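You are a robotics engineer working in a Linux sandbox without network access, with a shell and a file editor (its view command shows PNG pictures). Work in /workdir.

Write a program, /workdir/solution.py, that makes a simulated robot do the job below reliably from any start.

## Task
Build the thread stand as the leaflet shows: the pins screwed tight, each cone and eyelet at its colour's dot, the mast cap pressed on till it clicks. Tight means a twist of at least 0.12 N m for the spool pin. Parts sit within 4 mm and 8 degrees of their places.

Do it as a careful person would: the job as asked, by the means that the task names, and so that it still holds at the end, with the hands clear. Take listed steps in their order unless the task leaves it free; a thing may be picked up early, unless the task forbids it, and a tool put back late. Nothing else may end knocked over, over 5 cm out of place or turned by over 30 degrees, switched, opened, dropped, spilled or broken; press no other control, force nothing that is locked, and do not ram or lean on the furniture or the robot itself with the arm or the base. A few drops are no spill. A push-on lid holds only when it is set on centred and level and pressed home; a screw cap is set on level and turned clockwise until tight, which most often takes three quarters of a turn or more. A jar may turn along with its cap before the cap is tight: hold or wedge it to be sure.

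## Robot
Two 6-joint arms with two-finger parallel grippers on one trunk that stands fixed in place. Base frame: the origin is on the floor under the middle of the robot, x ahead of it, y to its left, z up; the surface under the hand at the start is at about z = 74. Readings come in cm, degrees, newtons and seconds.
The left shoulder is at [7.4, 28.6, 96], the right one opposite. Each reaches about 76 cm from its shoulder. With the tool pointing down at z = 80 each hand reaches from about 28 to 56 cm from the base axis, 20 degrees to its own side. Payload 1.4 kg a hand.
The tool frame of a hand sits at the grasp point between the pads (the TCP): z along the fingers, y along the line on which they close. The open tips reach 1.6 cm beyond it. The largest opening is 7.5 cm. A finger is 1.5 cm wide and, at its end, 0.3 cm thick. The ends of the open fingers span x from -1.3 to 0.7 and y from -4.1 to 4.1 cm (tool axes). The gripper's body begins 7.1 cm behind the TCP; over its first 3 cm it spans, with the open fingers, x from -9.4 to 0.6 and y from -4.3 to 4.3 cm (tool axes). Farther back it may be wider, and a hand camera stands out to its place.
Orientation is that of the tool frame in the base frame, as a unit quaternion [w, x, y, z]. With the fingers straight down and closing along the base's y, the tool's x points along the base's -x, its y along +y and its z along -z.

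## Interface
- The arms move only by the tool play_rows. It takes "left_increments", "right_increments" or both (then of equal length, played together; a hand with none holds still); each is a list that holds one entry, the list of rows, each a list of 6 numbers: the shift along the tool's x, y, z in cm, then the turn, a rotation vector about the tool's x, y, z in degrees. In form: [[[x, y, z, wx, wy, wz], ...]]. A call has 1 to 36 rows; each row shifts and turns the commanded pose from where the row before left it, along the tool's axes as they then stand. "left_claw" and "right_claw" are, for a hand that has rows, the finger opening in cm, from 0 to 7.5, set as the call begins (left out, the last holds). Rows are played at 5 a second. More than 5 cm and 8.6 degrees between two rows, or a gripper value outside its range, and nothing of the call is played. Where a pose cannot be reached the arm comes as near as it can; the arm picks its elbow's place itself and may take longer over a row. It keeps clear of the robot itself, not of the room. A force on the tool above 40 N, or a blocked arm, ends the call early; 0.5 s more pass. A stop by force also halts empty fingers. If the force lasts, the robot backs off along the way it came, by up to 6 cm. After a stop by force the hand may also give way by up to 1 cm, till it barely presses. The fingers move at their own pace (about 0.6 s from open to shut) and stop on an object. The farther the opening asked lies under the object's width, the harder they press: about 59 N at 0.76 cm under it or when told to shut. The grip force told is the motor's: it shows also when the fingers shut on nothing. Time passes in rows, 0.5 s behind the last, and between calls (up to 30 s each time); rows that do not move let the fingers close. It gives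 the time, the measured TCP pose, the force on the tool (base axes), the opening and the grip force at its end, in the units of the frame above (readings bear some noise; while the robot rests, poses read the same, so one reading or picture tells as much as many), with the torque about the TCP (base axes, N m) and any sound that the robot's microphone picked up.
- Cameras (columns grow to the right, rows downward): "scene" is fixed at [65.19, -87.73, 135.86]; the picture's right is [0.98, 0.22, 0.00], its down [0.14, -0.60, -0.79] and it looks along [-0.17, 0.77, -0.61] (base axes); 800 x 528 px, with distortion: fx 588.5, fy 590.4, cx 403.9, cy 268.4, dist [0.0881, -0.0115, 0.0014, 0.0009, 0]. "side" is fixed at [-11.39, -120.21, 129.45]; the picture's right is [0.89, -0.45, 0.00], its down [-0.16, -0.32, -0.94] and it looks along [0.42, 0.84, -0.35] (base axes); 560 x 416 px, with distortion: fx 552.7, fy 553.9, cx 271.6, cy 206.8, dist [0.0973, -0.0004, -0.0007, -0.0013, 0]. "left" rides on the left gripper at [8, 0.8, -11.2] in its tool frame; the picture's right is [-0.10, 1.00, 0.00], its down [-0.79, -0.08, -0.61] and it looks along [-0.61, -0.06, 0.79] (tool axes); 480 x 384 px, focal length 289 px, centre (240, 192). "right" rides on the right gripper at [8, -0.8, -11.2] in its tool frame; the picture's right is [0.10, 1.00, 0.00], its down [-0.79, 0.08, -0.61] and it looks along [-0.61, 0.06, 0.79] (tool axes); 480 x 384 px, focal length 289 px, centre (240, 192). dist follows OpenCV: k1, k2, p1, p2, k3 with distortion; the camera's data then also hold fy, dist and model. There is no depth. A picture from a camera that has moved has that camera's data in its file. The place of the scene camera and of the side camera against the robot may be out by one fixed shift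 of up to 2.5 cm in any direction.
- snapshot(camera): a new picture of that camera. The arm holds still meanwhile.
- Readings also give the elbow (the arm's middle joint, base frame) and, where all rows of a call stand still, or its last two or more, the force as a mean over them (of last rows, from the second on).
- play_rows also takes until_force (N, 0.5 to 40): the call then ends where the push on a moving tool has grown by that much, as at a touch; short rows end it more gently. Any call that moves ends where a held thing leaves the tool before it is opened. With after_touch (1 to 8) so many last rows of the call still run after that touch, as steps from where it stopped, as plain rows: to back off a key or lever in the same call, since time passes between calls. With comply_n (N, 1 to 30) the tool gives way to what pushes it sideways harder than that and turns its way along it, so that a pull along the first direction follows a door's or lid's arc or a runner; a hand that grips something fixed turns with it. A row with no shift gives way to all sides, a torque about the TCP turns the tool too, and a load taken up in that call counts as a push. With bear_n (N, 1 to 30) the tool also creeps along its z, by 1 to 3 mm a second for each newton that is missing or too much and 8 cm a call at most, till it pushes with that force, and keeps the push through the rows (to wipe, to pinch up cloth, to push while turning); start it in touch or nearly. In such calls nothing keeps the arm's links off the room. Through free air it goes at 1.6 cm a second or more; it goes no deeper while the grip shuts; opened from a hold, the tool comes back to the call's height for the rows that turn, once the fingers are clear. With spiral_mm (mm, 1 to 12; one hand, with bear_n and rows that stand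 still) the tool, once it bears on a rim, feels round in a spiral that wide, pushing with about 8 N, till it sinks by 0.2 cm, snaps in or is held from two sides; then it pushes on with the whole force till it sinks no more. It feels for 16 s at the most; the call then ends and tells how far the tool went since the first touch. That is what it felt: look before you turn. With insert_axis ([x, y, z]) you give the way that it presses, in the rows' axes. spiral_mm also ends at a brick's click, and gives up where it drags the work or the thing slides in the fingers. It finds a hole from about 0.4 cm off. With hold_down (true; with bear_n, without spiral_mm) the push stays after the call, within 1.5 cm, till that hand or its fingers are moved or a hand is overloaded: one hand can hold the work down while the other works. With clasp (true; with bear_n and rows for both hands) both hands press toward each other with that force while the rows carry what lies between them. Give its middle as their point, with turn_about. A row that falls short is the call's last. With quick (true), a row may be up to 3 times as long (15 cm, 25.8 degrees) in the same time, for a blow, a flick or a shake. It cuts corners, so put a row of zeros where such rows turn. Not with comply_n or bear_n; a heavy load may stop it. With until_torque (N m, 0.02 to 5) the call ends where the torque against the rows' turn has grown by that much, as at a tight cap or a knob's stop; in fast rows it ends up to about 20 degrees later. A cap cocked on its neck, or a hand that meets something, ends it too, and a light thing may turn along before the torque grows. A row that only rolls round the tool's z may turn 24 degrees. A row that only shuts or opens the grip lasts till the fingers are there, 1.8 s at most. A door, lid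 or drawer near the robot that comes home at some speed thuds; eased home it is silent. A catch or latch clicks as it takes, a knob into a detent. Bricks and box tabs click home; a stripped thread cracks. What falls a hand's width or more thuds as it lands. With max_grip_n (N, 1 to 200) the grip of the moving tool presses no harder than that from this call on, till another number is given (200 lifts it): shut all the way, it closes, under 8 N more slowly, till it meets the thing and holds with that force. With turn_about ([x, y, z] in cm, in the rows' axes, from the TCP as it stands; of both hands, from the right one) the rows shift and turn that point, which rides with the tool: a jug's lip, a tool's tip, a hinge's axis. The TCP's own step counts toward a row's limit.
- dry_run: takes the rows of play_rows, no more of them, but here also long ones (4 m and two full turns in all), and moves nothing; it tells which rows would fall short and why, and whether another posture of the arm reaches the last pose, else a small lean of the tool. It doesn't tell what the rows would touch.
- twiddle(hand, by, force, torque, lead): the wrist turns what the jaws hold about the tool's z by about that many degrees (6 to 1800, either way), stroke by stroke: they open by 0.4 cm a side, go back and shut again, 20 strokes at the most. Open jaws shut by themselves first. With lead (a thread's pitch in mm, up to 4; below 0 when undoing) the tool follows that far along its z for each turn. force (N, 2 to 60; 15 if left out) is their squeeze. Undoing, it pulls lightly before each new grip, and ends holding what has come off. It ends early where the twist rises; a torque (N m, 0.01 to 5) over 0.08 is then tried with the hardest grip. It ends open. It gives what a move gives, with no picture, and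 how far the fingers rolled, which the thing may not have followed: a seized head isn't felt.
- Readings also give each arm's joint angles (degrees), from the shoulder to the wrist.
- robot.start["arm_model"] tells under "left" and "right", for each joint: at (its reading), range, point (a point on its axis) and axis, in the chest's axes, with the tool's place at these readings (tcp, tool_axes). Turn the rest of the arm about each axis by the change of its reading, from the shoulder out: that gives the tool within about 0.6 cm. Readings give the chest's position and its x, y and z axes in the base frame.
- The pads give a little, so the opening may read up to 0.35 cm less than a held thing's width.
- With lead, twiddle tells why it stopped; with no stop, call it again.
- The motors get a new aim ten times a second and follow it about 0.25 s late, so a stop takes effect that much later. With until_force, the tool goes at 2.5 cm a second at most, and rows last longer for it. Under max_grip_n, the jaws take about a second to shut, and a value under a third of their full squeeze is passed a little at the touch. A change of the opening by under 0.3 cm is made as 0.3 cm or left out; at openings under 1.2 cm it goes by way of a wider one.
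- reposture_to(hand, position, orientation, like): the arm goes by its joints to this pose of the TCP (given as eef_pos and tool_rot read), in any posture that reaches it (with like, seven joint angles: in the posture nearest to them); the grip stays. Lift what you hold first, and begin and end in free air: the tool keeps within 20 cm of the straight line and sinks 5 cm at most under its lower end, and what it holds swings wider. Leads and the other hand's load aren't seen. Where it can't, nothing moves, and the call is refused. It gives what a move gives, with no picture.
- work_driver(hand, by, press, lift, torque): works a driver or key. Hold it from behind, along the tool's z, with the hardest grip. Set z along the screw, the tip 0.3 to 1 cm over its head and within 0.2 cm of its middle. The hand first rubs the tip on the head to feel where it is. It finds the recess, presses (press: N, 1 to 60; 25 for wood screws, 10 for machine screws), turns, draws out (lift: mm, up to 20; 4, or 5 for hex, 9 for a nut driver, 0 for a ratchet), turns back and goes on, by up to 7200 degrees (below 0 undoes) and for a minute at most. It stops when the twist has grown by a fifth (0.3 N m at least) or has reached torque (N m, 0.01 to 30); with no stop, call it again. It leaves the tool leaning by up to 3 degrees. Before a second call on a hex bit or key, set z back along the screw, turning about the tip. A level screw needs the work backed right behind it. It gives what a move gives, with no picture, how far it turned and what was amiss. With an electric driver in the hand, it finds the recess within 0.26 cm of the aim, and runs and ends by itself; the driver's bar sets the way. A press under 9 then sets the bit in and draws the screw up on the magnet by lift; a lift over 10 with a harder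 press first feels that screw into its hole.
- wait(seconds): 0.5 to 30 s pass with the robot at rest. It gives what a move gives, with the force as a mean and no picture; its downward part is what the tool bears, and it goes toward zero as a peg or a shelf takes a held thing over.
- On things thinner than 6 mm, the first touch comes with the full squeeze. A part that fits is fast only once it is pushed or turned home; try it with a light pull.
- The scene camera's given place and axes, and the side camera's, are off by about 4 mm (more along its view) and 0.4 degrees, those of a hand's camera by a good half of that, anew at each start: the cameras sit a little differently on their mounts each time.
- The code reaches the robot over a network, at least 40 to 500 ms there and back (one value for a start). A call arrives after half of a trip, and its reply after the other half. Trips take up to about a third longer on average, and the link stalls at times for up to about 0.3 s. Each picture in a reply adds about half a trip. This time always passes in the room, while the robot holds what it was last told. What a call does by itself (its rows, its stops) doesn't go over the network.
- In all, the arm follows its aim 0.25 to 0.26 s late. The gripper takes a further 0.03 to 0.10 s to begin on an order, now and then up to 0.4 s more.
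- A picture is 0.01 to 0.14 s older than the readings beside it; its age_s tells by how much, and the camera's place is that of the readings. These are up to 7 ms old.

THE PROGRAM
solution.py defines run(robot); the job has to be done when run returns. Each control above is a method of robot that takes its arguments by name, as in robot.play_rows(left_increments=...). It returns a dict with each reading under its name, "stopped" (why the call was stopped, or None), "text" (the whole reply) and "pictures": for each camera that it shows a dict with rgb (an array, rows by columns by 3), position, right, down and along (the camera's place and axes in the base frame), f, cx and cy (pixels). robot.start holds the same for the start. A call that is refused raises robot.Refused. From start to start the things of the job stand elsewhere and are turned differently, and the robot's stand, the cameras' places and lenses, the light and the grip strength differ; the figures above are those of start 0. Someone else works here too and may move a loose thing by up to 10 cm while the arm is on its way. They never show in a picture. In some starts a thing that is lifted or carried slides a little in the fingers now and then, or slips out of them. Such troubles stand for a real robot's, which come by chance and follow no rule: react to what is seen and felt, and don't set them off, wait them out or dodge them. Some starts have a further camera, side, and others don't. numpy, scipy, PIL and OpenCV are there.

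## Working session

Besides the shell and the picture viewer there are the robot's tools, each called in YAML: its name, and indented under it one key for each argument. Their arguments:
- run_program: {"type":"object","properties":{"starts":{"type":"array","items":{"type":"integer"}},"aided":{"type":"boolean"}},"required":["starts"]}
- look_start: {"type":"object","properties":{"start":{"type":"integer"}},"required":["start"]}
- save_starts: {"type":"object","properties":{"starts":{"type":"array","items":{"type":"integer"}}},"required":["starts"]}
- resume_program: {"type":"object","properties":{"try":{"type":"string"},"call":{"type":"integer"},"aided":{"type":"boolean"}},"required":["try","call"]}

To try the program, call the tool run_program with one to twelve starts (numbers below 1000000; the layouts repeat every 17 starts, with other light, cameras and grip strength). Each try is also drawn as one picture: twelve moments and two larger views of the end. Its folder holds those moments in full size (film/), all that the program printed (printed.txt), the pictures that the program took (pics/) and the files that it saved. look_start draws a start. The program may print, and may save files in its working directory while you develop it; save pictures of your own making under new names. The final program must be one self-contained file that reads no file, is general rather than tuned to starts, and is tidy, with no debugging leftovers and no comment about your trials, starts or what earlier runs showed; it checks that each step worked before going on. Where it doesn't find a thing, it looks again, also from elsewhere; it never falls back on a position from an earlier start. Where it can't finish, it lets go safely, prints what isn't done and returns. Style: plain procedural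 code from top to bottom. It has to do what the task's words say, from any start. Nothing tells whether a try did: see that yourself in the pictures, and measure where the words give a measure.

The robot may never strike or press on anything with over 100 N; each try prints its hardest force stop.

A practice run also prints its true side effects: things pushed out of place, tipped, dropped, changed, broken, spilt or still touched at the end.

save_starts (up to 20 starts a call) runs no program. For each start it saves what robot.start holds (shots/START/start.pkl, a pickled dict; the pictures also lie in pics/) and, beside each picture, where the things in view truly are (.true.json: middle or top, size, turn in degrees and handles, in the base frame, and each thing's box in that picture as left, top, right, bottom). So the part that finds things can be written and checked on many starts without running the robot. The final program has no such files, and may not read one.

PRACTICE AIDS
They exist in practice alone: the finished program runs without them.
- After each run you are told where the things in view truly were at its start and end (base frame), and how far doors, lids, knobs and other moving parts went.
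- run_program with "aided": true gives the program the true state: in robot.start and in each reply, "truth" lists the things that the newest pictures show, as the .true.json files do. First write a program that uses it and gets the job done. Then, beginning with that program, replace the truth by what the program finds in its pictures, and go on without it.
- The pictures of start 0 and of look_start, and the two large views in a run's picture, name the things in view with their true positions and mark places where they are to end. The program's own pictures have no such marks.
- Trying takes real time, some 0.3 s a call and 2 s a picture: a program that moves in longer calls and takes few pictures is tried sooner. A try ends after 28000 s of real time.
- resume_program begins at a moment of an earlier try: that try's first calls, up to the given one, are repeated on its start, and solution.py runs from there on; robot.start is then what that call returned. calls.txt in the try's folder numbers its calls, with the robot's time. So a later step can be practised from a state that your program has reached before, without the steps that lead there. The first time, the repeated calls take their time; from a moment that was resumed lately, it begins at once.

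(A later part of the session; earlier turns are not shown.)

```bash
cd /workdir && cat src/c_vis.py src/d_cal.py
```

```text
# ---------------------------------------------------------------- shapes

def prism(lo, hi, edges='outline'):
    """A convex solid between two rings. edges: which of its edges to look for in pictures."""
    lo, hi = np.array(lo, float), np.array(hi, float)
    n = np.cross(np.roll(lo, -1, 0) - lo, hi - lo)
    n /= norm(n)[:, None]
    planes = np.r_[np.c_[n, -(n * lo).sum(1)], [[0, 0, -1, lo[0, 2]], [0, 0, 1, -hi[0, 2]]]]
    return dict(lo=lo, hi=hi, planes=planes, edges=edges, flat=hi[0, 2] - lo[0, 2] < .01)


def solid(z0, z1, r0, r1=None, a=0.0, b=0.0, at=(0.0, 0.0), edges='outline'):
    """A cylinder or cone, drawn out by a along x and b along y; a flat mark if z0 == z1."""
    t = (np.arange(40) + .5) * np.pi / 20
    u = np.c_[np.cos(t), np.sin(t)]
    core = at + np.sign(u) * [a, b]
    return prism(np.c_[core + r0 * u, np.full(40, z0)],
                 np.c_[core + (r1 or r0) * u, np.full(40, max(z1, z0 + 1e-3))], edges)


def rectangle(x0, x1, y0, y1, z):
    y0, y1 = sorted((y0, y1))
    return [[x1, y0, z], [x1, y1, z], [x0, y1, z], [x0, y0, z]]


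def box(x0, x1, y0, y1, z0, z1, edges='outline'):
    return prism(rectangle(x0, x1, y0, y1, z0), rectangle(x0, x1, y0, y1, z1), edges)


def gripper(opening, tip=1.4):
    shape = [box(-9.4, .7, -4.4, 4.4, -10, -6.1, None)]
    for s in (1, -1):
        rings = [rectangle(back, .63, s * (opening / 2 + inner), s * (opening / 2 + outer), z)
                 for back, inner, outer, z in ((-9.4, .1, 2.4, -6.1), (-6.3, .1, 2.3, -4.9),
                                               (-3.1, -.03, .76, -1.5), (-1.73 + .907 * tip, -.03, .49 - .186 * tip, tip))]
        shape += [prism(*rings[:2], None), prism(*rings[1:3], None), prism(*rings[2:], 'top')]
    return shape


COLOURS = ('yellow', 'green', 'red', 'blue')
STUDS = np.array([[x, -.8, 1.6] for x in (-12, -4, 4, 12)])
SOCKET = np.array([0, 4.4, 4.4])
BASE = ([solid(.39, 1.6, 2, a=14.4, b=4.13),
         solid(1.6, 4.4, 1.16, a=.48, at=SOCKET[:2], edges='top'),
         solid(4.41, 4.41, .78, a=.48, at=SOCKET[:2])]
        + [solid(1.61, 1.61, .8, at=(x, -5)) for x in STUDS[:, 0]]
        + [solid(1.6, 2.42, .27, at=p[:2]) for p in STUDS])


def hidden(points, eye, planes, slack=0.03):
    """Which of the points a convex solid hides from the eye."""
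    d0 = points @ planes[:, :3].T + planes[:, 3] + slack
    d1 = planes[:, :3] @ eye + planes[:, 3] + slack
    with np.errstate(all='ignore'):
        t = d0 / (d0 - d1)
    enter = np.where(d0 > 0, np.where(d1 > 0, 9, t), 0).max(1)
    leave = np.where((d0 <= 0) & (d1 > 0), t, 1).min(1)
    return enter < leave


def contour(shape, eye, gap):
    """Points along the outlines that the eye sees, their tangents and their solids' numbers."""
    starts, ends, owners = [], [], []
    for k, s in enumerate(shape):
        facing = s['planes'][:, :3] @ eye + s['planes'][:, 3] > 0
        side, lo, hi = facing[:-2], s['lo'], s['hi']
        if s['flat']:
            edges = [(hi, np.roll(hi, -1, 0), np.full(len(hi), facing[-1]))]
        else:
            edges = [(lo, hi, side != np.roll(side, 1)),
                     (hi, np.roll(hi, -1, 0), side != facing[-1]),
                     (lo, np.roll(lo, -1, 0), side != facing[-2])]
            edges = {'outline': edges, 'top': edges[:2], 'foot': edges[::2], 'sides': edges[:1],
                     None: []}[s['edges']]
        for a, b, used in edges:
            starts.append(a[used])
            ends.append(b[used])
            owners.append(np.full(used.sum(), k))
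    starts, ends, owners = map(np.concatenate, (starts, ends, owners))
    length = norm(ends - starts)
    reached = np.cumsum(length)
    at = np.arange(gap / 2, length.sum(), gap)
    i = np.searchsorted(reached, at)
    tangents = (ends - starts)[i] / length[i, None]
    points = ends[i] - tangents * (reached[i] - at)[:, None]
    seen = np.ones(len(points), bool)
    for s in shape:
        if not s['flat']:
            seen[seen] = ~hidden(points[seen], eye, s['planes'])
    return points[seen], tangents[seen], owners[i][seen]


# ---------------------------------------------------------------- pictures

def camera_pose(picture):
    R = np.c_[picture['right'], picture['down'], picture['along']]
    return pose(picture['position'], Rotation.from_matrix(R).as_matrix())


def pixel(view, points):
    """Pixels of points given in the camera's frame."""
    return points[..., :2] / np.maximum(points[..., 2:], .5) * view['f'] + view['centre']


def silhouette(view, shape, C, grow=0):
    """The pixels that a shape covers. C is its pose in the camera's frame."""
    mask = np.zeros(view['rgb'].shape[:2], np.uint8)
    for s in shape:
        points = apply(C, np.r_[s['lo'], s['hi']])
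        if points[:, 2].max() > 1:
            hull = cv2.convexHull(np.round(pixel(view, points) * 8).astype(np.int32))
            cv2.fillConvexPoly(mask, hull, 1, shift=3)
    return cv2.dilate(mask, np.ones((2 * grow + 1,) * 2)) > 0


def tool_in_camera(hand):
    return inv(state['arm'][hand]['camera'])


def make_view(hand, picture, opening):
    view = dict(hand=hand, rgb=picture['rgb'], f=picture['f'], opening=opening,
                centre=np.array([picture['cx'], picture['cy']]) - .5,
                q=inverse(hand, camera_pose(picture) @ inv(state['mount'][hand])))
    view['eye'] = true_camera(hand, view['q'])
    view['mask'] = silhouette(view, gripper(opening), tool_in_camera(hand), 3)
    view['mask'][300:] = True
    return view


def look(hand):
    picture = state['robot'].snapshot(camera=hand)['pictures'][hand]
    return make_view(hand, picture, width(hand))


def marks(view, shape, C, gap=3.0):
    """Outline points of a shape that are in sight: points, pixels, normals, solids' numbers."""
    eye = inv(C)[:3, 3]
    points, tangents, owners = contour(shape, eye, gap * max(.8 * norm(eye), 8) / view['f'])
    uv = pixel(view, apply(C, points))
    along = pixel(view, apply(C, points + .01 * tangents)) - uv
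    normals = along[:, ::-1] * [1, -1] / (norm(along)[:, None] + 1e-9)
    h, w = view['mask'].shape
    ok = (apply(C, points)[:, 2] > 2) & (uv > 3).all(1) & (uv < [w - 4, h - 4]).all(1)
    ok[ok] = ~view['mask'][uv[ok, 1].astype(int), uv[ok, 0].astype(int)]
    return points[ok], uv[ok], normals[ok], owners[ok]


def smoothed(view, blur=.7):
    return cv2.GaussianBlur(view['rgb'].astype(np.float32), (0, 0), blur)


def channels(rgb):
    """Brightness, and how each colour differs from it."""
    grey = rgb.mean(2, keepdims=True)
    return np.concatenate([grey, 1.3 * (rgb - grey)], 2)


def find_edges(view, uv, normals, reach):
    """How far along its normal the best edge lies from each pixel, and its contrast."""
    s = np.arange(-reach - 1, reach + 1.01, .5)
    image, profile = smoothed(view), 0
    for aside in (-1, 0, 1):
        at = (uv + aside * normals[:, ::-1] * [1, -1])[:, None] + s[:, None] * normals[:, None]
        profile += channels(cv2.remap(image, at.astype(np.float32), None, cv2.INTER_LINEAR,
                                      borderMode=cv2.BORDER_REPLICATE)) / 3
    step = norm(profile[:, 2:] - profile[:, :-2]) / (profile[..., 0].mean(1)[:, None] + 25)
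    before, middle, after, s = step[:, :-2], step[:, 1:-1], step[:, 2:], s[2:-2]
    score = np.sqrt(middle) * (middle >= np.maximum(before, after)) * np.exp(-.5 * (s / reach) ** 2)
    best = np.arange(len(uv)), score.argmax(1)
    a, b, c = before[best], middle[best], after[best]
    return s[best[1]] + np.clip(.25 * (a - c) / (a - 2 * b + c - 1e-9), -.25, .25), b * (score[best] > 0)


def edge_directions(view):
    """Each pixel's edge direction as a vector of the doubled angle, shorter where it is faint."""
    if 'directions' not in view:
        f = channels(smoothed(view))
        gx, gy = (cv2.Sobel(f, cv2.CV_32F, *d) / 8 / (f[..., :1] + 25) for d in ((1, 0), (0, 1)))
        xx, yy, xy = (gx * gx).sum(2), (gy * gy).sum(2), (gx * gy).sum(2)
        d = np.dstack([xx - yy, 2 * xy]) / (xx + yy + .03 ** 2)[..., None]
        d[view['mask']] = 0
        view['directions'] = cv2.GaussianBlur(d, (0, 0), 1.2)
    return view['directions']


def best_shift(view, uv, normals, reach):
    """The shift in the picture that lays an outline best on the edges."""
    d = np.pad(edge_directions(view), ((reach, reach), (reach, reach), (0, 0)))
    score = np.zeros((2 * reach + 1,) * 2, np.float32)
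    for (u, v), (a, b) in zip(np.round(uv).astype(int), normals):
        score += d[v:v + 2 * reach + 1, u:u + 2 * reach + 1] @ np.float32([a * a - b * b, 2 * a * b])
    row, column = np.unravel_index(score.argmax(), score.shape)
    return np.array([column - reach, row - reach])


def adjust(matches, x, spread, scale):
    """Robust least squares on (view, place, points, goal pixels, normals, weights)."""
    def misses(y):
        return np.concatenate([((pixel(view, apply(place(y), points)) - goal) * normals).sum(1)
                               for view, place, points, goal, normals, _ in matches])
    weights = np.concatenate([m[5] for m in matches])
    for _ in range(3):
        r = misses(x)
        J = np.array([(misses(x + h) - r) / 1e-3 for h in np.eye(len(x)) * 1e-3]).T
        w = .1 * weights / (1 + (r / scale) ** 2) ** 2 / scale ** 2
        information = J.T @ (J * w[:, None]) + np.diag(spread ** -2.0)
        x = x - np.linalg.solve(information, J.T @ (w * r) + x / spread ** 2)
    return x, information, misses(x), weights


def fit(sights, spread, search=0, reaches=(6, 4, 2.5, 1.5)):
    """Finds the numbers x that lay shapes on the edges in pictures.

    sights holds (view, shape, place), where place(x) is the shape's pose in the camera's frame.
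    Returns x, the share of the outlines that lies on edges, and the information about x.
    """
    spread = np.array(spread, float)
    x = np.zeros(len(spread))
    for reach in ([None] if search else []) + list(reaches):
        matches = []
        for view, shape, place in sights:
            points, uv, normals, _ = marks(view, shape, place(x))
            if len(points) < 8:
                continue
            if reach is None:
                goal = uv + best_shift(view, uv, normals, search)
                matches += [(view, place, points, goal, np.tile(e, (len(uv), 1)), np.full(len(uv), 1e4))
                            for e in np.eye(2)]
            else:
                off, contrast = find_edges(view, uv, normals, reach)
                matches.append((view, place, points, uv + off[:, None] * normals, normals,
                                np.clip((contrast - .015) / .08, 0, 1)))
        if not matches:
            return x, 0.0, np.diag(spread ** -2.0)
        x, information, r, weights = adjust(matches, x, spread, .6 * reach if reach else 100)
    return x, np.mean((abs(r) < .7) * np.minimum(3 * weights, 1)), information


# ---------------------------------------------------------------- calibration

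def aim(hand, target, distance, toward, tilt, off_axis=22):
    """A pose from which the hand camera sees the target in the clear part of its picture."""
    R = tool((0, 0, 0), toward, tilt)[:3, :3]
    sight = state['mount'][hand][:3, 3] + distance * rot(Y, -off_axis)[:, 2]
    return pose(target - R @ sight, R)


def measure_fingers(hand):
    """Measures where the open fingers lie in the camera's frame."""
    view = look(hand)
    view['mask'][:] = False
    view['mask'][200:] = True
    C = tool_in_camera(hand)
    x, match, information = fit([(view, gripper(view['opening']), lambda x: twist(x) @ C)],
                                [1] * 6, search=8, reaches=(4, 3, 2, 1.5))
    return twist(x) @ C, match, information


def measure_base(view, base, spread):
    """The base's pose in the camera's frame, with the match and the information."""
    best = None
    for turn, depth in ((0, 0), (3, 0), (-3, 0), (0, 1.2), (0, -1.2), (6, 0), (-6, 0)):
        C = twist([0, 0, depth, 0, 0, turn]) @ inv(true_camera(view['hand'], view['q'])) @ base
        x, match, information = fit([(view, BASE, lambda x: twist(x) @ C)],
                                    np.repeat([.4 * spread, spread], 3), search=int(12 * spread),
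                                    reaches=(10, 10, 7, 7, 5, 3, 2, 1.5)[4 * (spread < 1.5):])
        if best is None or match > best[1]:
            best = twist(x) @ C, match, information
        if match > .85 or spread < 1.5:
            break
    return best


def bundle(fingers, sightings, base):
    """Both arms' errors and the base's place that best explain all the measurements."""
    def weights(measurement):
        return inv(np.linalg.cholesky(inv(measurement[2]) + np.diag([.03] * 3 + [.06] * 3) ** 2))

    def misses(x):
        r = [x[:-4], x[-4:] / [3, 3, 10, .5]]
        for hand, errors in zip(SIDE, np.split(x[:-4], 2)):
            e = ERROR_MEAN + ERROR_SPREAD * errors
            e[8] += x[-1]
            state['arm'][hand] = arm_model(hand, e)
            r.append(weights(fingers[hand]) @ untwist(fingers[hand][0] @ state['arm'][hand]['camera']))
            if seen[hand]:
                q, C, W = seen[hand]
                r += list(W @ untwist(C @ inv(base @ upright(*x[-4:-1], 0)) @ true_camera(hand, q))[..., None])
        return np.concatenate(r, axis=None)

    seen = {hand: [np.array(column) for column in zip(*[(view['q'], m[0], weights(m)) for view, m in sightings
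                                                        if view['hand'] == hand and m[1] > .7])] for hand in SIDE}
    start = np.concatenate([(state['arm'][hand]['error'] - ERROR_MEAN) / ERROR_SPREAD for hand in SIDE])
    x = least_squares(misses, np.r_[start, 0, 0, 0, 0], loss='soft_l1', f_scale=2.5, ftol=1e-4).x
    misses(x)
    return base @ upright(*x[-4:-1], 0)


def calibration_poses(hand, base, count=7):
    """Postures that differ widely and show the whole base."""
    target = apply(base, [0, 0, 1.6])
    ends = apply(base, [[x, y, 1.6] for x in (-9, 9) for y in (-5, 5)])
    options = []
    for toward in range(-120, 121, 10):
        for tilt in range(-30, 51, 10):
            for distance in (26, 32, 38, 44):
                T = aim(hand, target, distance, toward, tilt, 22 if tilt < 15 else 18)
                q = joints_for(hand, T)
                lowest = apply(T, [[0, 0, 2], [-9.4, 0, -4.7], [10, 0, -11]])[:, 2].min()
                seen = apply(inv(T @ state['mount'][hand]), ends)
                seen = seen[:, :2] / seen[:, 2:]
                if (margin(q) > 6 and lowest > TABLE + 14.5 and 20 < T[0, 3] < 58 and T[2, 3] < 106
                        and T[1, 3] * SIDE[hand] > -18 and abs(seen[:, 0]).max() < .85
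                        and seen[:, 1].min() > -.72):
                    options.append(q)
    options = np.array(options)
    weight = np.array([1, 1, 1, 1.5, 1.5, .7])
    chosen = [options[norm(options[:, 4:]).argmin()]]
    while len(chosen) < count:
        chosen.append(options[np.min([norm((options - q) * weight) for q in chosen], 0).argmax()])
    return chosen[:1] + sorted(chosen[1:], key=lambda q: q[5])


def parking(hand):
    return tool((27, 44 * SIDE[hand], 99), 15 * SIDE[hand], 8)


def calibrate(fingers, sightings, base):
    """Measures the base from many postures of both arms. Gives its pose."""
    for hand in SIDE:
        for k, q in enumerate(calibration_poses(hand, base)):
            travel(hand, true_tool(hand, q))
            view = look(hand)
            sightings.append((view, measure_base(view, base, 4 if k < 3 else 2)))
            base = bundle(fingers, sightings, base)
    return base


def begin(robot):
    state.update(robot=robot, reply=robot.start, mount={}, arm={}, told={}, lays={}, parts=[],
                 strange=np.zeros((0, 3)), busy=None)
    for hand in SIDE:
        state['mount'][hand] = inv(read_pose(hand)) @ camera_pose(robot.start['pictures'][hand])
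        state['told'][hand] = read_pose(hand)
        state['arm'][hand] = arm_model(hand, ERROR_MEAN)
```

```bash
cd /workdir && cat src/e_parts.py; cat src/x_dev.py src/t22.py chk.py
```

```text
# ---------------------------------------------------------------- the parts

PIN = [solid(0, 1.4, 1.09), solid(1.4, 7.75, .3, edges='sides'), solid(7.75, 8, .3, .16, edges='top')]
HOLDER = [solid(0, .3, 2.82), solid(.31, .31, 2.82), solid(.3, 3.72, 1.97, 1.74, edges='sides'),
          solid(3.72, 4.38, 1.74, 1.39, edges='sides'), solid(4.39, 4.39, 1.39), solid(4.39, 4.39, .36)]
CONE = [solid(0, 1.05, 2.25), solid(1.05, 9.8, 2.78, 2.05), solid(9.8, 10.2, 2.05, 1.73),
        solid(10.2, 11, 1.46, 1.42, edges='top'), solid(11.01, 11.01, 1.16)]
TUBE = [solid(0, 12.5, .69, a=.5), solid(12.51, 12.51, .45, a=.5)]
EXTENSION = [solid(0, .3, .26, .41, a=.5, edges='foot'), solid(.3, 2.4, .41, a=.5, edges='sides'),
             solid(2.4, 10.4, .68, a=.49), solid(10.4, 11.8, .38, a=.5, edges='top'),
             solid(11.8, 12.6, .27, edges='top')]
EYELETS = [solid(z0, z1, r, at=(x, -1.04)) for z0, z1, r in ((0, .7, .73), (.71, .71, .27)) for x in STUDS[:, 0]]
GUIDE = ([solid(0, 1.4, .92, a=.48, edges='top'), solid(1.41, 1.41, .42, a=.48)] + EYELETS
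         + [prism(rectangle(*x, -.38, .38, .59), rectangle(*x, -.38, .38, .6))
            for x in ((-12.95, -1.4), (1.4, 12.95))])
HELD_GUIDE = ([solid(0, 1.4, .9, a=.48), solid(1.41, 1.41, .42, a=.48), box(-12.95, 12.95, -.38, .38, 0, .6, None)]
              + EYELETS)
CAP = [solid(0, 1.45, .92), solid(1.45, 1.8, .92, .68, edges='top')]


def posed(shape, T, edges=True):
    """A shape at a pose; without edges it only hides things."""
    return [dict(s, lo=apply(T, s['lo']), hi=apply(T, s['hi']), planes=s['planes'] @ inv(T),
                 edges=s['edges'] if edges else None) for s in shape if edges or not s['flat']]


def skin(shape):
    """Points about a centimetre apart on a shape's sides and tops."""
    points = []
    for s in shape:
        lo, hi = s['lo'], s['hi']
        rings = [hi + (lo - hi) * t for t in np.linspace(0, 1, int(hi[0, 2] - lo[0, 2]) + 2)]
        rings += [hi + (hi.mean(0) - hi) * t for t in np.linspace(0, 1, 8)]
        points += [r + (np.roll(r, -1, 0) - r) * t for r in rings for t in np.linspace(0, 1, 30)]
    points = np.concatenate(points)
    return points[np.unique(np.round(points / .9), axis=0, return_index=True)[1]]


def hand_body(opening, part=None):
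    """Faces and corners of boxes round the hand, its camera and the part that it holds."""
    solids = gripper(opening) + [box(-8, -.8, -3.6, 3.6, -19, -10), box(0, 8, -1.5, 1.5, -14, -11.4),
                                 box(7.8, 10.5, -2.1, 2.1, -13.8, -10.9)]
    corners = np.array([np.r_[s['lo'], s['hi']] for s in solids])
    corners[..., 2] = np.minimum(corners[..., 2], .5)          # the very tips may touch the table
    planes = np.array([s['planes'] for s in solids])
    if part:
        s = box(*np.c_[SKINS[part['kind']].min(0), SKINS[part['kind']].max(0)].ravel())
        planes = np.r_[planes, [s['planes'] @ inv(part['held'])]]
        corners = np.r_[corners, [apply(part['held'], np.r_[s['lo'], s['hi']])]]
    return planes, corners


def grasp(height, toward, tilt, depth, across, cost=0.0, at=(0, 0)):
    """A way to hold a part: at a height on its axis, so deep along the fingers, so wide."""
    G = tool((*at, height), toward, tilt) @ pose((.4 * max(1 - depth, 0), 0, -depth))
    return dict(pose=G, across=across, opening=across + 1.8, body=hand_body(across + 1.8), cost=cost)


RACK = [box(-6.2, 6.2, -2.6, 2.6, 0, .8)] + [solid(.8, 3, 1.25, a=.5, at=(x, 0)) for x in (-3.2, 3.2)]
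IN_RACK = dict(tube=pose((-3.2, 0, .78)), extension=pose((3.2, 0, .78)))
FULL_RACK = RACK + posed(TUBE, IN_RACK['tube']) + posed(EXTENSION, IN_RACK['extension'])
SHAPES = dict(base=BASE, pin=PIN, holder=HOLDER, cone=CONE, tube=TUBE, extension=EXTENSION,
              guide=GUIDE, cap=CAP, rack=RACK, full_rack=FULL_RACK)
SKINS = {kind: skin(shape) for kind, shape in SHAPES.items()}
LOOKS = dict(holder=['white'], cone=COLOURS, extension=['dark'], cap=['orange'])
# The tilts at which a part can rest, and the turns about its axis that leave it the same.
TILTS = dict(pin=[0, 97], holder=[0, 107.3, 180], cone=[0, 94.8], cap=[0, 90, 180], tube=[90, 0],
             extension=[90, 0], guide=[0])
ROUND = range(0, 360, 15)
SPINS = dict(base=[0], pin=ROUND, holder=ROUND, cone=ROUND, tube=[0, 180], extension=[0, 180],
             guide=[0], cap=ROUND)
MOVABLE = ('pin', 'holder', 'cone', 'guide', 'cap')
SQUEEZE = dict(base=200, pin=38, holder=30, cone=20, tube=45, extension=45, guide=45, cap=200)

# The mast's pieces are best held so that the hand's camera sees their foot: not beyond a steepest tilt.
NUT_GRASPS = [grasp(.8 + t / 130, 0, t, 1, 2.15, t / 15) for t in (0, 10, 20, 30, 40)]
GRASPS = dict(
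    base=[grasp(3.1 + t / 200, a, t, .7, (2.3, 3.25)[a % 180 > 0], abs(t - 20) / 40, SOCKET[:2])
          for a in range(0, 360, 90) for t in range(0, 61, 5)],
    pin=NUT_GRASPS + [grasp(5.9, 0, 66, 1.1, .6, 2), grasp(4.8, 0, -52, 1.3, .6, 2.5), grasp(4.8, 0, -60, 1.2, .6, 2.5)]
    + [grasp(6, 0, t, .6, .6, 3) for t in (20, 45)]
    + [grasp(h, 0, t + a, .8 + t / 130, w, cost) for a in (97, -97) for h, w, cost, tilts in
       ((3.6, .6, 2, (0, 20, 40)), (2.8, .6, 4, (-25, 30, 47)), (.7, 2.15, 5, (10, 30, 45))) for t in tilts],
    holder=[grasp(2.6, 0, t, .4, 3.5, abs(t - 25) / 40) for t in range(-5, 56, 10)]
    + [grasp(3.5, 0, 60, depth, 3.4, cost) for depth, cost in ((1, 3), (1.7, 12))]
    + [grasp(2.8, 0, t, .4, 3.5, 2) for t in (75, 107, 135, 165, 180, 195, -107, -75, -60)],
    cone=[grasp(8, 0, t, -.4, 4.4, abs(t - 45) / 40) for t in range(5, 76, 10)]
    + [grasp(6, 0, t, -.4, 4.8, 2) for t in (95, 120, -95, -70, -50)],
    tube=[grasp(h, a, t, .3, w, cost + abs(t - 35) / 40 + 3 * (t > steepest))
          for h, steepest in ((11, 25), (8.5, 35), (6.5, 45))
          for a, w, cost in ((0, 1.4, 0), (90, 2.4, 1)) for t in range(5, 76, 10)]
    + [grasp(9, 90, t, 1.1, 2.4, 3) for t in (60, 90, 120, -90, -60)],
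    extension=[grasp(h, a, t, 0, w, cost + abs(t - 45) / 40 + 3 * (t > steepest))
               for h, steepest in ((7.5, 35), (5.7, 55)) for a, w, cost in ((0, 1.4, 0), (90, 2.4, 1)) for t in range(5, 76, 10)]
    + [grasp(7, 90, t, 1.1, 2.4, 3) for t in (60, 90, 120, -90, -60)],
    guide=[grasp(.75 + abs(t) / 150, a, t, 1, 1.84, abs(t - 20) / 40) for a in (0, 180) for t in range(-10, 46, 10)]
    + [grasp(1.12 + t / 160, a, t, 1, 2.8, 1 + abs(t - 35) / 40) for a in (90, 270) for t in (15, 25, 35, 40, 45)],
    cap=[grasp(.8 + t / 150, 0, t, 1, 1.84, abs(t - 20) / 40) for t in range(0, 46, 5)]
    + [grasp(h, 0, t, 1.2, 1.84, 2) for h, t in ((1.1, 50), (1.2, -40), (.7, 140), (.7, -130), (.9, 90), (.9, -90))])

# Where on the base the parts belong, in the leaflet's order.
SEATS = dict(pin=STUDS, holder=STUDS + 1.4 * Z, cone=STUDS + 1.7 * Z, tube=[(0, 4.4, 1.6)],
             extension=[(0, 4.4, 11.7)], guide=[(0, 4.4, 22.1)], cap=[(0, 4.4, 23.5)])
import pickle, time, os, glob
np.set_printoptions(precision=2,suppress=True,linewidth=200)
TAG=['']; T0=time.time(); NOTES=open('notes.txt','a',buffering=1)
def fmt(a): return f'{a:.2f}' if isinstance(a,(float,np.floating)) else str(a)
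def note(*a): print(*map(fmt,a),file=NOTES)
_command=command
def command(name,**kw):
    r=_command(name,**kw)
    if 'truth' in r: state['truth']=r['truth']
    e={k:str(v)[:110] for k,v in r.items() if not k.startswith(('hardest','stops so','left_','right_','chest','text','pictures','truth','time')) and 'joints allow' not in k and v is not None}
    if e: note('  !!',r['time'],e)
    return r
def look(hand,tag=None):
    r=state['robot'].snapshot(camera=hand); p=r['pictures'][hand]
    if 'truth' in r: state['truth']=r['truth']
    import inspect
    e=dict(cam=hand,tag=tag or TAG[0] or inspect.stack()[1].function,pic=p,r={k:v for k,v in state['reply'].items() if k not in('text','pictures','truth')},truth=r.get('truth'),
           error={h:state['arm'][h]['error'].copy() for h in SIDE},mount=state['mount'],parts=[{k:v for k,v in p.items() if k!='grasp'} for p in state['parts']])
    with open('log.pkl','ab') as f: pickle.dump(e,f)
    state['n']=state.get('n',0)+1
    if e['tag'] not in('survey','calibrate','watch','measure_fingers'): note(f"   [{state['n']-1} {e['tag']} t={state['reply']['time']:.0f}]")
    if hand in SIDE: return make_view(hand,p,width(hand))
def save_state(name): pickle.dump({k:v for k,v in state.items() if k not in('robot','reply','lays','n','resumed')},open(f'{name}.pkl','wb'))
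def load_state(robot,path):
    state.update(pickle.load(open(glob.glob(path)[0],'rb'))); state.update(robot=robot,reply=robot.start,lays={})
    state['told']={h:read_pose(h) for h in SIDE}
def start_no(): return int(os.getcwd().split('start')[-1])
def F(hand):
    r=state['reply']; return f"F={np.array(r[hand+'_wrist_force']).round().astype(int)} M={r[hand+'_wrist_torque']} w={width(hand)} g={r[hand+'_grasp_force']:.0f}"
def truth_near(kind,p):
    L=[t for t in state.get('truth') or [] if t['name'].split()[-1]==kind]
    if L:
        t=min(L,key=lambda t:norm(np.array(t['centre'][:2])-p[:2])); return (np.array(t['centre'])-p).round(2),t['yaw'],t['tilt']
def report(part):
    t=state['reply']['time']; note('DONE',part['kind'],f't={t:.1f} real={time.time()-T0:.0f}',truth_near(part['kind'],centre(part))); save_state(f's{t:.1f}')
def guarded(fn):
    import traceback
    try: fn()
    except Exception: note(traceback.format_exc()); print(traceback.format_exc()[-400:])
def resume(robot):
    t=robot.start['time']; n=start_no()
    c=sorted(glob.glob(f'/workdir/runs/*_start{n}/s{t:.1f}.pkl'))
    mapped=len(c)==0 or len([p for p in pickle.load(open(c[-1],'rb'))['parts'] if 'seat' in p])<2 and n<34 and t<155
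    load_state(robot,f'/workdir/v/s{n}.pkl' if mapped else c[-1]); state['base']=state['parts'][0]; return True
_run=run; _begin=begin; _bearings=get_bearings
def begin(robot): state['resumed']=robot.start['time']>0 and resume(robot); state['resumed'] or _begin(robot)
def get_bearings():
    if not state['resumed']: _bearings(); grip('left',0); note('MAPPED',len(state['parts']),state['reply']['time']); save_state(f"s{state['reply']['time']:.1f}")
def run(robot): guarded(lambda:_run(robot))
import dis,builtins,types,sys,os
os.chdir('/tmp'); src=open('/workdir/solution.py').read(); code=compile(src,'s','exec'); defined=set(dir(builtins)); used={}
def walk(c):
    for i in dis.get_instructions(c):
        if i.opname in('STORE_NAME','STORE_GLOBAL'): defined.add(i.argval)
        if i.opname in('LOAD_GLOBAL','LOAD_NAME'): used[i.argval]=c.co_name
    for k in c.co_consts:
        if isinstance(k,types.CodeType): walk(k)
walk(code); print('undefined:',{k:v for k,v in used.items() if k not in defined}); print('unused:',sorted(k for k in defined-set(dir(builtins))-set(used)))
```

```bash
cd /workdir && cat src/f_find.py
```

```text
# ---------------------------------------------------------------- finding things

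PAINTS = dict(yellow=(46, 8, .5), green=(120, 30, .2), red=(3, 11, .4), blue=(221, 20, .3),
              orange=(25, 7, .58))
# Places along, across and over a lying pin's axis: on its rod, tip and nut, then beside, ahead of and behind it.
STEEL_PROBES = [(np.linspace(2, 6.5, 8), [0], .15), ([7, 7.4, 7.8], [0], .1), ([.2, .7, 1.2], [-.5, 0, .5], .95),
                ([3.5, 5, 6.5, 7.8], [-.9, .9], 0), ([8.7, 9.1, 9.6], [0], 0), ([-.6, -1.1], [-.5, 0, .5], 1)]
CELL = .5
GRID = np.stack(np.meshgrid(np.arange(18, 90, CELL), np.arange(-72, 72, CELL), [TABLE], indexing='ij'), -1)[:, :, 0]
WITHIN_REACH = np.minimum(*(norm(GRID[..., :2] - shoulder(hand)[:2]) for hand in SIDE)) < 77


def paint(rgb, name):
    """How much each pixel looks like a colour, from 0 to 1."""
    hue, vivid, light = cv2.split(cv2.cvtColor(rgb, cv2.COLOR_RGB2HSV))
    if name == 'white':
        return np.clip((.32 - vivid) / .12, 0, 1) * np.clip((light - 70) / 40, 0, 1)
    if name == 'dark':
        return np.clip((125 - light) / 35, 0, 1) * np.clip((.45 - vivid) / .15, 0, 1)
    middle, spread, least = PAINTS[name]
    return np.exp(-.5 * (wrap(hue - middle) / spread) ** 2) * np.clip((vivid - least) / .15, 0, 1)


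def sample(view, image, points):
    """An image's values at a table of places, 0 outside the picture."""
    uv = pixel(view, apply(inv(view['eye']), points)).astype(np.float32)
    return cv2.remap(np.asarray(image, np.float32), uv, None, cv2.INTER_LINEAR)


def in_sight(view, points):
    return sample(view, ~view['mask'], points)


def paint_at(view, name, points):
    return paint(sample(view, cv2.blur(view['rgb'], (2, 2)), points), name) * in_sight(view, points)


def best_row(maps, slack):
    """The score and the pose of the best row of yellow, green, red and blue spots in maps of the table."""
    size = 2 * int(slack / CELL) + 1
    maps = [cv2.blur(cv2.dilate(m, np.ones((size, size))), (3, 3)) for m in maps]
    best = 0, np.eye(4)
    for yaw in range(0, 360, 3):
        steps = np.round(np.outer(STUDS[:, 0], rot(Z, yaw)[:2, 0]) / CELL).astype(int)
        score = sum(np.roll(m, -step, (0, 1)) for m, step in zip(maps, steps))
        if score.max() > best[0]:
            best = score.max(), upright(*GRID.reshape(-1, 3)[score.argmax(), :2], yaw)
    return best


def find_base(views):
    """A rough pose of the base from its dots, in pictures of an arm that is not yet calibrated."""
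    found = []
    for view in views:
        on_plate = np.clip(4 * cv2.blur(paint(smoothed(view), 'dark') * ~view['mask'], (25, 25)) - 1, 0, 1)
        spots = GRID + 1.6 * Z
        score, row = best_row([paint_at(view, c, spots) * sample(view, on_plate, spots) for c in COLOURS], 1)
        found.append((score, view, row @ pose(5 * Y)))
    for _, view, base in sorted(found, key=lambda f: -f[0])[:6]:
        sighting = measure_base(view, base, 3)
        if sighting[1] > .65:
            return base, (view, sighting)


def best_views(views, p, count):
    """The nearest views that show a place."""
    around = [p + [[0, 0, 0], [3, 0, 0], [-3, 0, 0], [0, 3, 0], [0, -3, 0]]]
    rated = [(in_sight(v, around).mean() / norm(v['eye'][:3, 3] - p), i) for i, v in enumerate(views)]
    return [views[i] for worth, i in sorted(rated, reverse=True)[:count] if worth > .008]


def greyness(view):
    """How much less warm than its surroundings each pixel is. Steel shows so on the table; shadows don't."""
    if 'grey' not in view:
        light = smoothed(view, 1.1) + 8
        warmth = np.log(light[..., 0] / light[..., 2])
        around = (cv2.medianBlur(np.clip(128 + 120 * warmth, 0, 255).astype(np.uint8), 91) - 127.5) / 120
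        view['grey'] = np.float32(np.clip((around - warmth - .02) / .12, 0, 1) * ~view['mask'])
    return view['grey']


def on_steel(view, T, shifts):
    """For shifts of a lying pin's pose, how far rod and nut are grey and the table round them is not."""
    grey, seen = [], []
    for along, across, up in STEEL_PROBES:
        places = shifts[:, None] + [apply(T, z * Z) + y * np.cross(T[:3, 2], Z) + up * Z for z in along for y in across]
        grey.append(sample(view, greyness(view), places).mean(1))
        seen.append(in_sight(view, places).mean(1))
    rod, tip, nut, beside, ahead, behind = grey
    return (np.sqrt(np.maximum(.55 * rod + .45 * tip - .7 * beside - .55 * ahead, 0) * np.maximum(nut - .7 * behind, 0)),
            np.sqrt(seen[0] * seen[2]))


def on_edges(view, shape, T, shifts):
    """For shifts of a pose, how much of the outline lies on edges and how much is in sight.

    Each is told for the whole outline and for its rims, which a mere straight edge doesn't match.
    """
    points, tangents, _ = contour(shape, apply(inv(T), view['eye'][:3, 3]), .35)
    C = inv(view['eye']) @ T
    a, b = (pixel(view, apply(C, points + .01 * tangents)) - pixel(view, apply(C, points))).T
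    across = np.c_[b * b - a * a, -2 * a * b] / (a * a + b * b + 1e-12)[:, None]
    weights = np.c_[np.ones(len(points)), (abs(tangents[:, 2]) < .5) + 1e-6]
    weights /= weights.sum(0)
    places = apply(T, points) + shifts[:, None]
    measures = np.array([(sample(view, edge_directions(view), places) * across).sum(2), in_sight(view, places)]) @ weights
    if shape is PIN and T[2, 2] < .5 and T[2, 3] < TABLE + 2:
        measures = measures * [.4, 0] + np.array(on_steel(view, T, shifts))[..., None] * [.6, 1]
    return measures


def rating(measures):
    hits, seen = np.sum(measures, 0)
    whole, rims = np.maximum(hits / (seen + .12 * len(measures)), 0).T
    return np.sqrt(whole * (.75 * rims + .25 * whole))


def scan(views, shape, rests, allowed, level=0.0):
    """The poses on the allowed cells at which a shape's outline lies best on edges, the best first."""
    found = []
    cells = np.argwhere(allowed)
    patches = (cells - cells.min(0, initial=999)) // 24
    for patch in np.unique(patches, axis=0):
        places = GRID[tuple(cells[(patches == patch).all(1)].T)] + level * Z
        middle = places.mean(0)
        seeing = best_views(views, middle, 4)
        for rest in rests if seeing else []:
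            score = rating([on_edges(v, shape, shifted(rest, middle), places - middle) for v in seeing])
            for _ in range(3):
                found.append((score.max(), shifted(rest, places[score.argmax()])))
                score = score * (norm(places - places[score.argmax()]) > 3)
    return [T for _, T in sorted(found, key=lambda f: -f[0])]


def locate(views, shape, guess, spread, search=0.0, reaches=(6, 4, 2.5, 1.5)):
    """A part's pose and match; spread is how far it may lie from the guess along and about the base's axes.

    With search, level shifts of up to that length and turns about the vertical are tried first.
    """
    def moved(T, x):
        return pose(T[:3, 3]) @ twist(x) @ pose(-T[:3, 3]) @ T

    if search:
        steps = np.linspace(-search, search, 29)
        shifts = np.array([(x, y, 0) for x in steps for y in steps if np.hypot(x, y) <= search])
        turned = [moved(guess, np.r_[np.zeros(5), a]) for a in np.linspace(-2, 2, 9 if spread[5] else 1) * spread[5]]
        scores = np.array([rating([on_edges(v, shape, T, shifts) for v in views]) for T in turned])
        turn, shift = np.unravel_index(np.argmax(scores * (1 - .15 * (norm(shifts) / search) ** 2)), scores.shape)
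        guess = shifted(turned[turn], shifts[shift])
    x, match, _ = fit([(v, shape, lambda x, C=inv(v['eye']): C @ moved(guess, x)) for v in views],
                      np.maximum(spread, 1e-3), 0, reaches)
    return moved(guess, x), match


def painted(views, kind, T, name):
    """How much of a part has a colour."""
    inside = [apply(T, SKINS[kind] * [.6, .6, .9])]
    return (sum(paint_at(v, name, inside).mean() for v in views)
            / (sum(in_sight(v, inside).mean() for v in views) + .01))


def likeness(views, kind, T):
    """How well the views show a part of this kind at a pose, from 0 to about 0.7."""
    shifts = (GRID[:5, :5].reshape(-1, 3) - GRID[2, 2]) * .3
    measures = [on_edges(v, SHAPES[kind], T, shifts) for v in views]
    measures = sorted((m[:, m[0].sum(1).argmax()] for m in measures), key=lambda m: -m[0].sum())
    score = rating(measures[:max(2, len(views) - 2)])
    if kind in LOOKS:
        score *= min(1, .4 + max(painted(views, kind, T, name) for name in LOOKS[kind]))
    return score


def right_way_round(views, T):
    """How well the views agree that a cap at this pose has its dark hole at the one end and none at the other."""
    ring = rot(Z, np.array(ROUND))[:, :, 0]
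    agreement = 1
    for view in views:
        eye = apply(inv(T), view['eye'][:3, 3]) - .9 * Z
        if abs(eye[2]) > .45 * norm(eye):
            middle, round_it = sample(view, view['rgb'][..., 0], [apply(T, r * ring + 1.8 * (eye[2] > 0) * Z) for r in (.1, .58)])
            hole = np.clip((.92 - middle.mean() / (np.median(round_it) + 1)) / .15, 0, 1)
            agreement *= 1 - .3 * abs(hole - (eye[2] < 0))
    return agreement


def resting(kind, tilt, yaw):
    """A part's pose on a surface through the origin, with its middle above the origin."""
    R = rot(Z, yaw) @ rot(X, tilt)
    corners = np.concatenate([np.r_[s['lo'], s['hi']] for s in SHAPES[kind]])
    T = pose(R=R) @ pose(-corners[:, 2].max() / 2 * Z)
    return shifted(T, -apply(T, corners)[:, 2].min() * Z)


def rests_of(kind, ways):
    """The poses in which a part may rest, for the likeliest so many ways of lying."""
    return [resting(kind, tilt, yaw) for tilt in TILTS[kind][:ways]
            for yaw in (ROUND if tilt % 180 or SPINS[kind] != ROUND else [0])]


def centre(part):
    return apply(part['pose'], SKINS[part['kind']][:, 2].max() / 2 * Z)


def points_of(parts):
    return np.concatenate([apply(part['pose'], SKINS[part['kind']]) for part in parts] + [[[0, 0, 0]]])


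def apart(part, others):
    """The distances in plan from a part's points to the nearest of the others."""
    return cKDTree(points_of(others)[:, :2]).query(points_of([part])[:-1, :2])[0]


def distance_map(points):
    return cKDTree(points[:, :2]).query(GRID[..., :2], distance_upper_bound=15)[0]


def calmest(views, images):
    """For each cell of the table, the lower quartile of what the views' images tell of it."""
    spots = GRID + .7 * Z
    values = np.sort([np.where((in_sight(view, spots) > .99) & (norm(spots - view['eye'][:3, 3]) < 62),
                               sample(view, image, spots), 9) for view, image in zip(views, images)], 0)
    return np.take_along_axis(values, (values < 9).sum(0, keepdims=True) // 4, 0)[0]


def hues(view):
    """How warm and how pink each pixel is, in whatever light."""
    return np.log(smoothed(view, 1.4) + 8) @ np.float32([[1, 1], [0, -2], [-1, 1]])


def table_coloured(views, base):
    """The cells that have the colour of the table round the base."""
    ring = GRID[abs(distance_map(points_of([base])) - 4) < 2][None]
    usual = {hand: np.median(np.concatenate([sample(view, hues(view), ring)[in_sight(view, ring) > .99]
                                             for view in views if view['hand'] == hand]), 0) for hand in SIDE}
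    return calmest(views, (((hues(view) - usual[view['hand']]) / [-.2, .16]).max(2) for view in views)) < 1


def bare_table(views, seed):
    """The cells of the table on which nothing lies: they show no edges and join up with many of the seed's cells."""
    edges = (cv2.dilate(np.maximum(norm(edge_directions(view)), view['mask']), np.ones((3, 3))) for view in views)
    count, regions = cv2.connectedComponents((calmest(views, edges) < .2).astype(np.uint8), connectivity=4)
    return (np.bincount(regions[seed], minlength=count) > 600)[regions] & (regions > 0)


def candidates(views, kind, rests, allowed, count, level=0.0):
    """Parts of a kind that the views may show, the likeliest first, each with its score."""
    found = []
    for T in scan(views, SHAPES[kind], rests, allowed, level):
        part = dict(kind=kind, pose=T)
        if len(found) < count and all(norm(centre(part) - centre(p)) > 1.5
                                      or abs(p['pose'] - T)[:3, :3].max() > .6 for p in found):
            found.append(part)
    for part in found:
        seeing = best_views(views, centre(part), 6)
        if seeing:
            part['pose'] = locate(seeing[:4], SHAPES[kind], part['pose'], [.5, .5, 0, 0, 0, 8], reaches=(5, 4, 3, 2))[0]
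        part['score'] = likeness(seeing, kind, part['pose']) if seeing else 0
    return sorted(found, key=lambda part: -part['score'])


def find_guide(views, allowed):
    spots = GRID + .6 * Z
    seen = sum(in_sight(v, spots) for v in views)
    _, row = best_row([sum(paint_at(v, c, spots) for v in views) * allowed / (seen + .3) for c in COLOURS], .5)
    seeing = best_views(views, row[:3, 3], 6)
    T = locate(seeing, GUIDE, row @ pose(1.04 * Y), [1, 1, 0, 0, 0, 3], search=1.5)[0]
    return [dict(kind='guide', pose=T, score=likeness(seeing, 'guide', T))] if seeing else []


def find_rack(views, allowed):
    """The rack with the mast's two pieces in it, sought round each dark upright thing."""
    found = []
    for part in candidates(views, 'extension', [upright(0, 0, a, .78) for a in (0, 60, 120)], allowed, 4)[:2]:
        rests = [upright(0, 0, a, 0) @ pose(-3.2 * X) for a in ROUND]
        found += candidates(views, 'full_rack', rests, norm(GRID - part['pose'][:3, 3]) < 1.8, 3)
    return sorted(found, key=lambda part: -part['score'])


def spanned(cells):
    outline = cv2.convexHull(np.argwhere(cells)[:, ::-1].astype(np.int32))
    return cv2.fillConvexPoly(np.zeros(cells.shape, np.uint8), outline, 1) > 0


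def standing_free(part, others, bare):
    """How surely a small part lies on the table with bare top round it, from 0 to 1."""
    away, top = distance_map(points_of([part])), spanned(bare)
    ring = (abs(away - 2.5) < .7) & top & (distance_map(points_of(others)) > 2)
    covered = (top & ~bare)[away < .6].sum() / ((away < .6).sum() + 1)
    far = min(norm(centre(part)[:2] - shoulder(hand)[:2]) for hand in SIDE) > 60
    return min(1, 1.25 * bare[ring].sum() / (ring.sum() + 10)) * covered * (.7 if far else 1)


def find_parts(views, base, bare):
    """The loose parts that the views show, each kind in the number that the leaflet names at most."""
    on_table = cv2.blur(bare.astype(np.float32), (29, 29))
    parts = [base]
    for kind, count in dict(guide=1, cone=4, holder=4, cap=1, full_rack=1, pin=4).items():
        allowed = (distance_map(points_of(parts)) > .9) & (on_table > (0 if kind == 'cone' else .08)) & WITHIN_REACH
        if kind == 'guide':
            found = find_guide(views, allowed)
        elif kind == 'full_rack':
            found = find_rack(views, allowed)
        elif kind == 'pin':
            _, blobs, sizes, _ = cv2.connectedComponentsWithStats(
                (allowed & spanned(bare) & ~bare & (on_table > .4)).astype(np.uint8))
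            found = [part for k in np.flatnonzero(sizes[:, 4] > 15)[1:]
                     for part in candidates(views, kind, rests_of(kind, 2), blobs == k, min(5 + sizes[k, 4] // 20, 14))]
            for part in found:
                part['score'] *= standing_free(part, parts, bare)
            found.sort(key=lambda part: -part['score'])
        else:
            found = candidates(views, kind, rests_of(kind, 1), allowed, 10)
        for part in found:
            if count and part['score'] > .17 and np.mean(apart(part, parts) < .7) < .15:
                parts.append(part)
                count -= 1
    return parts
```

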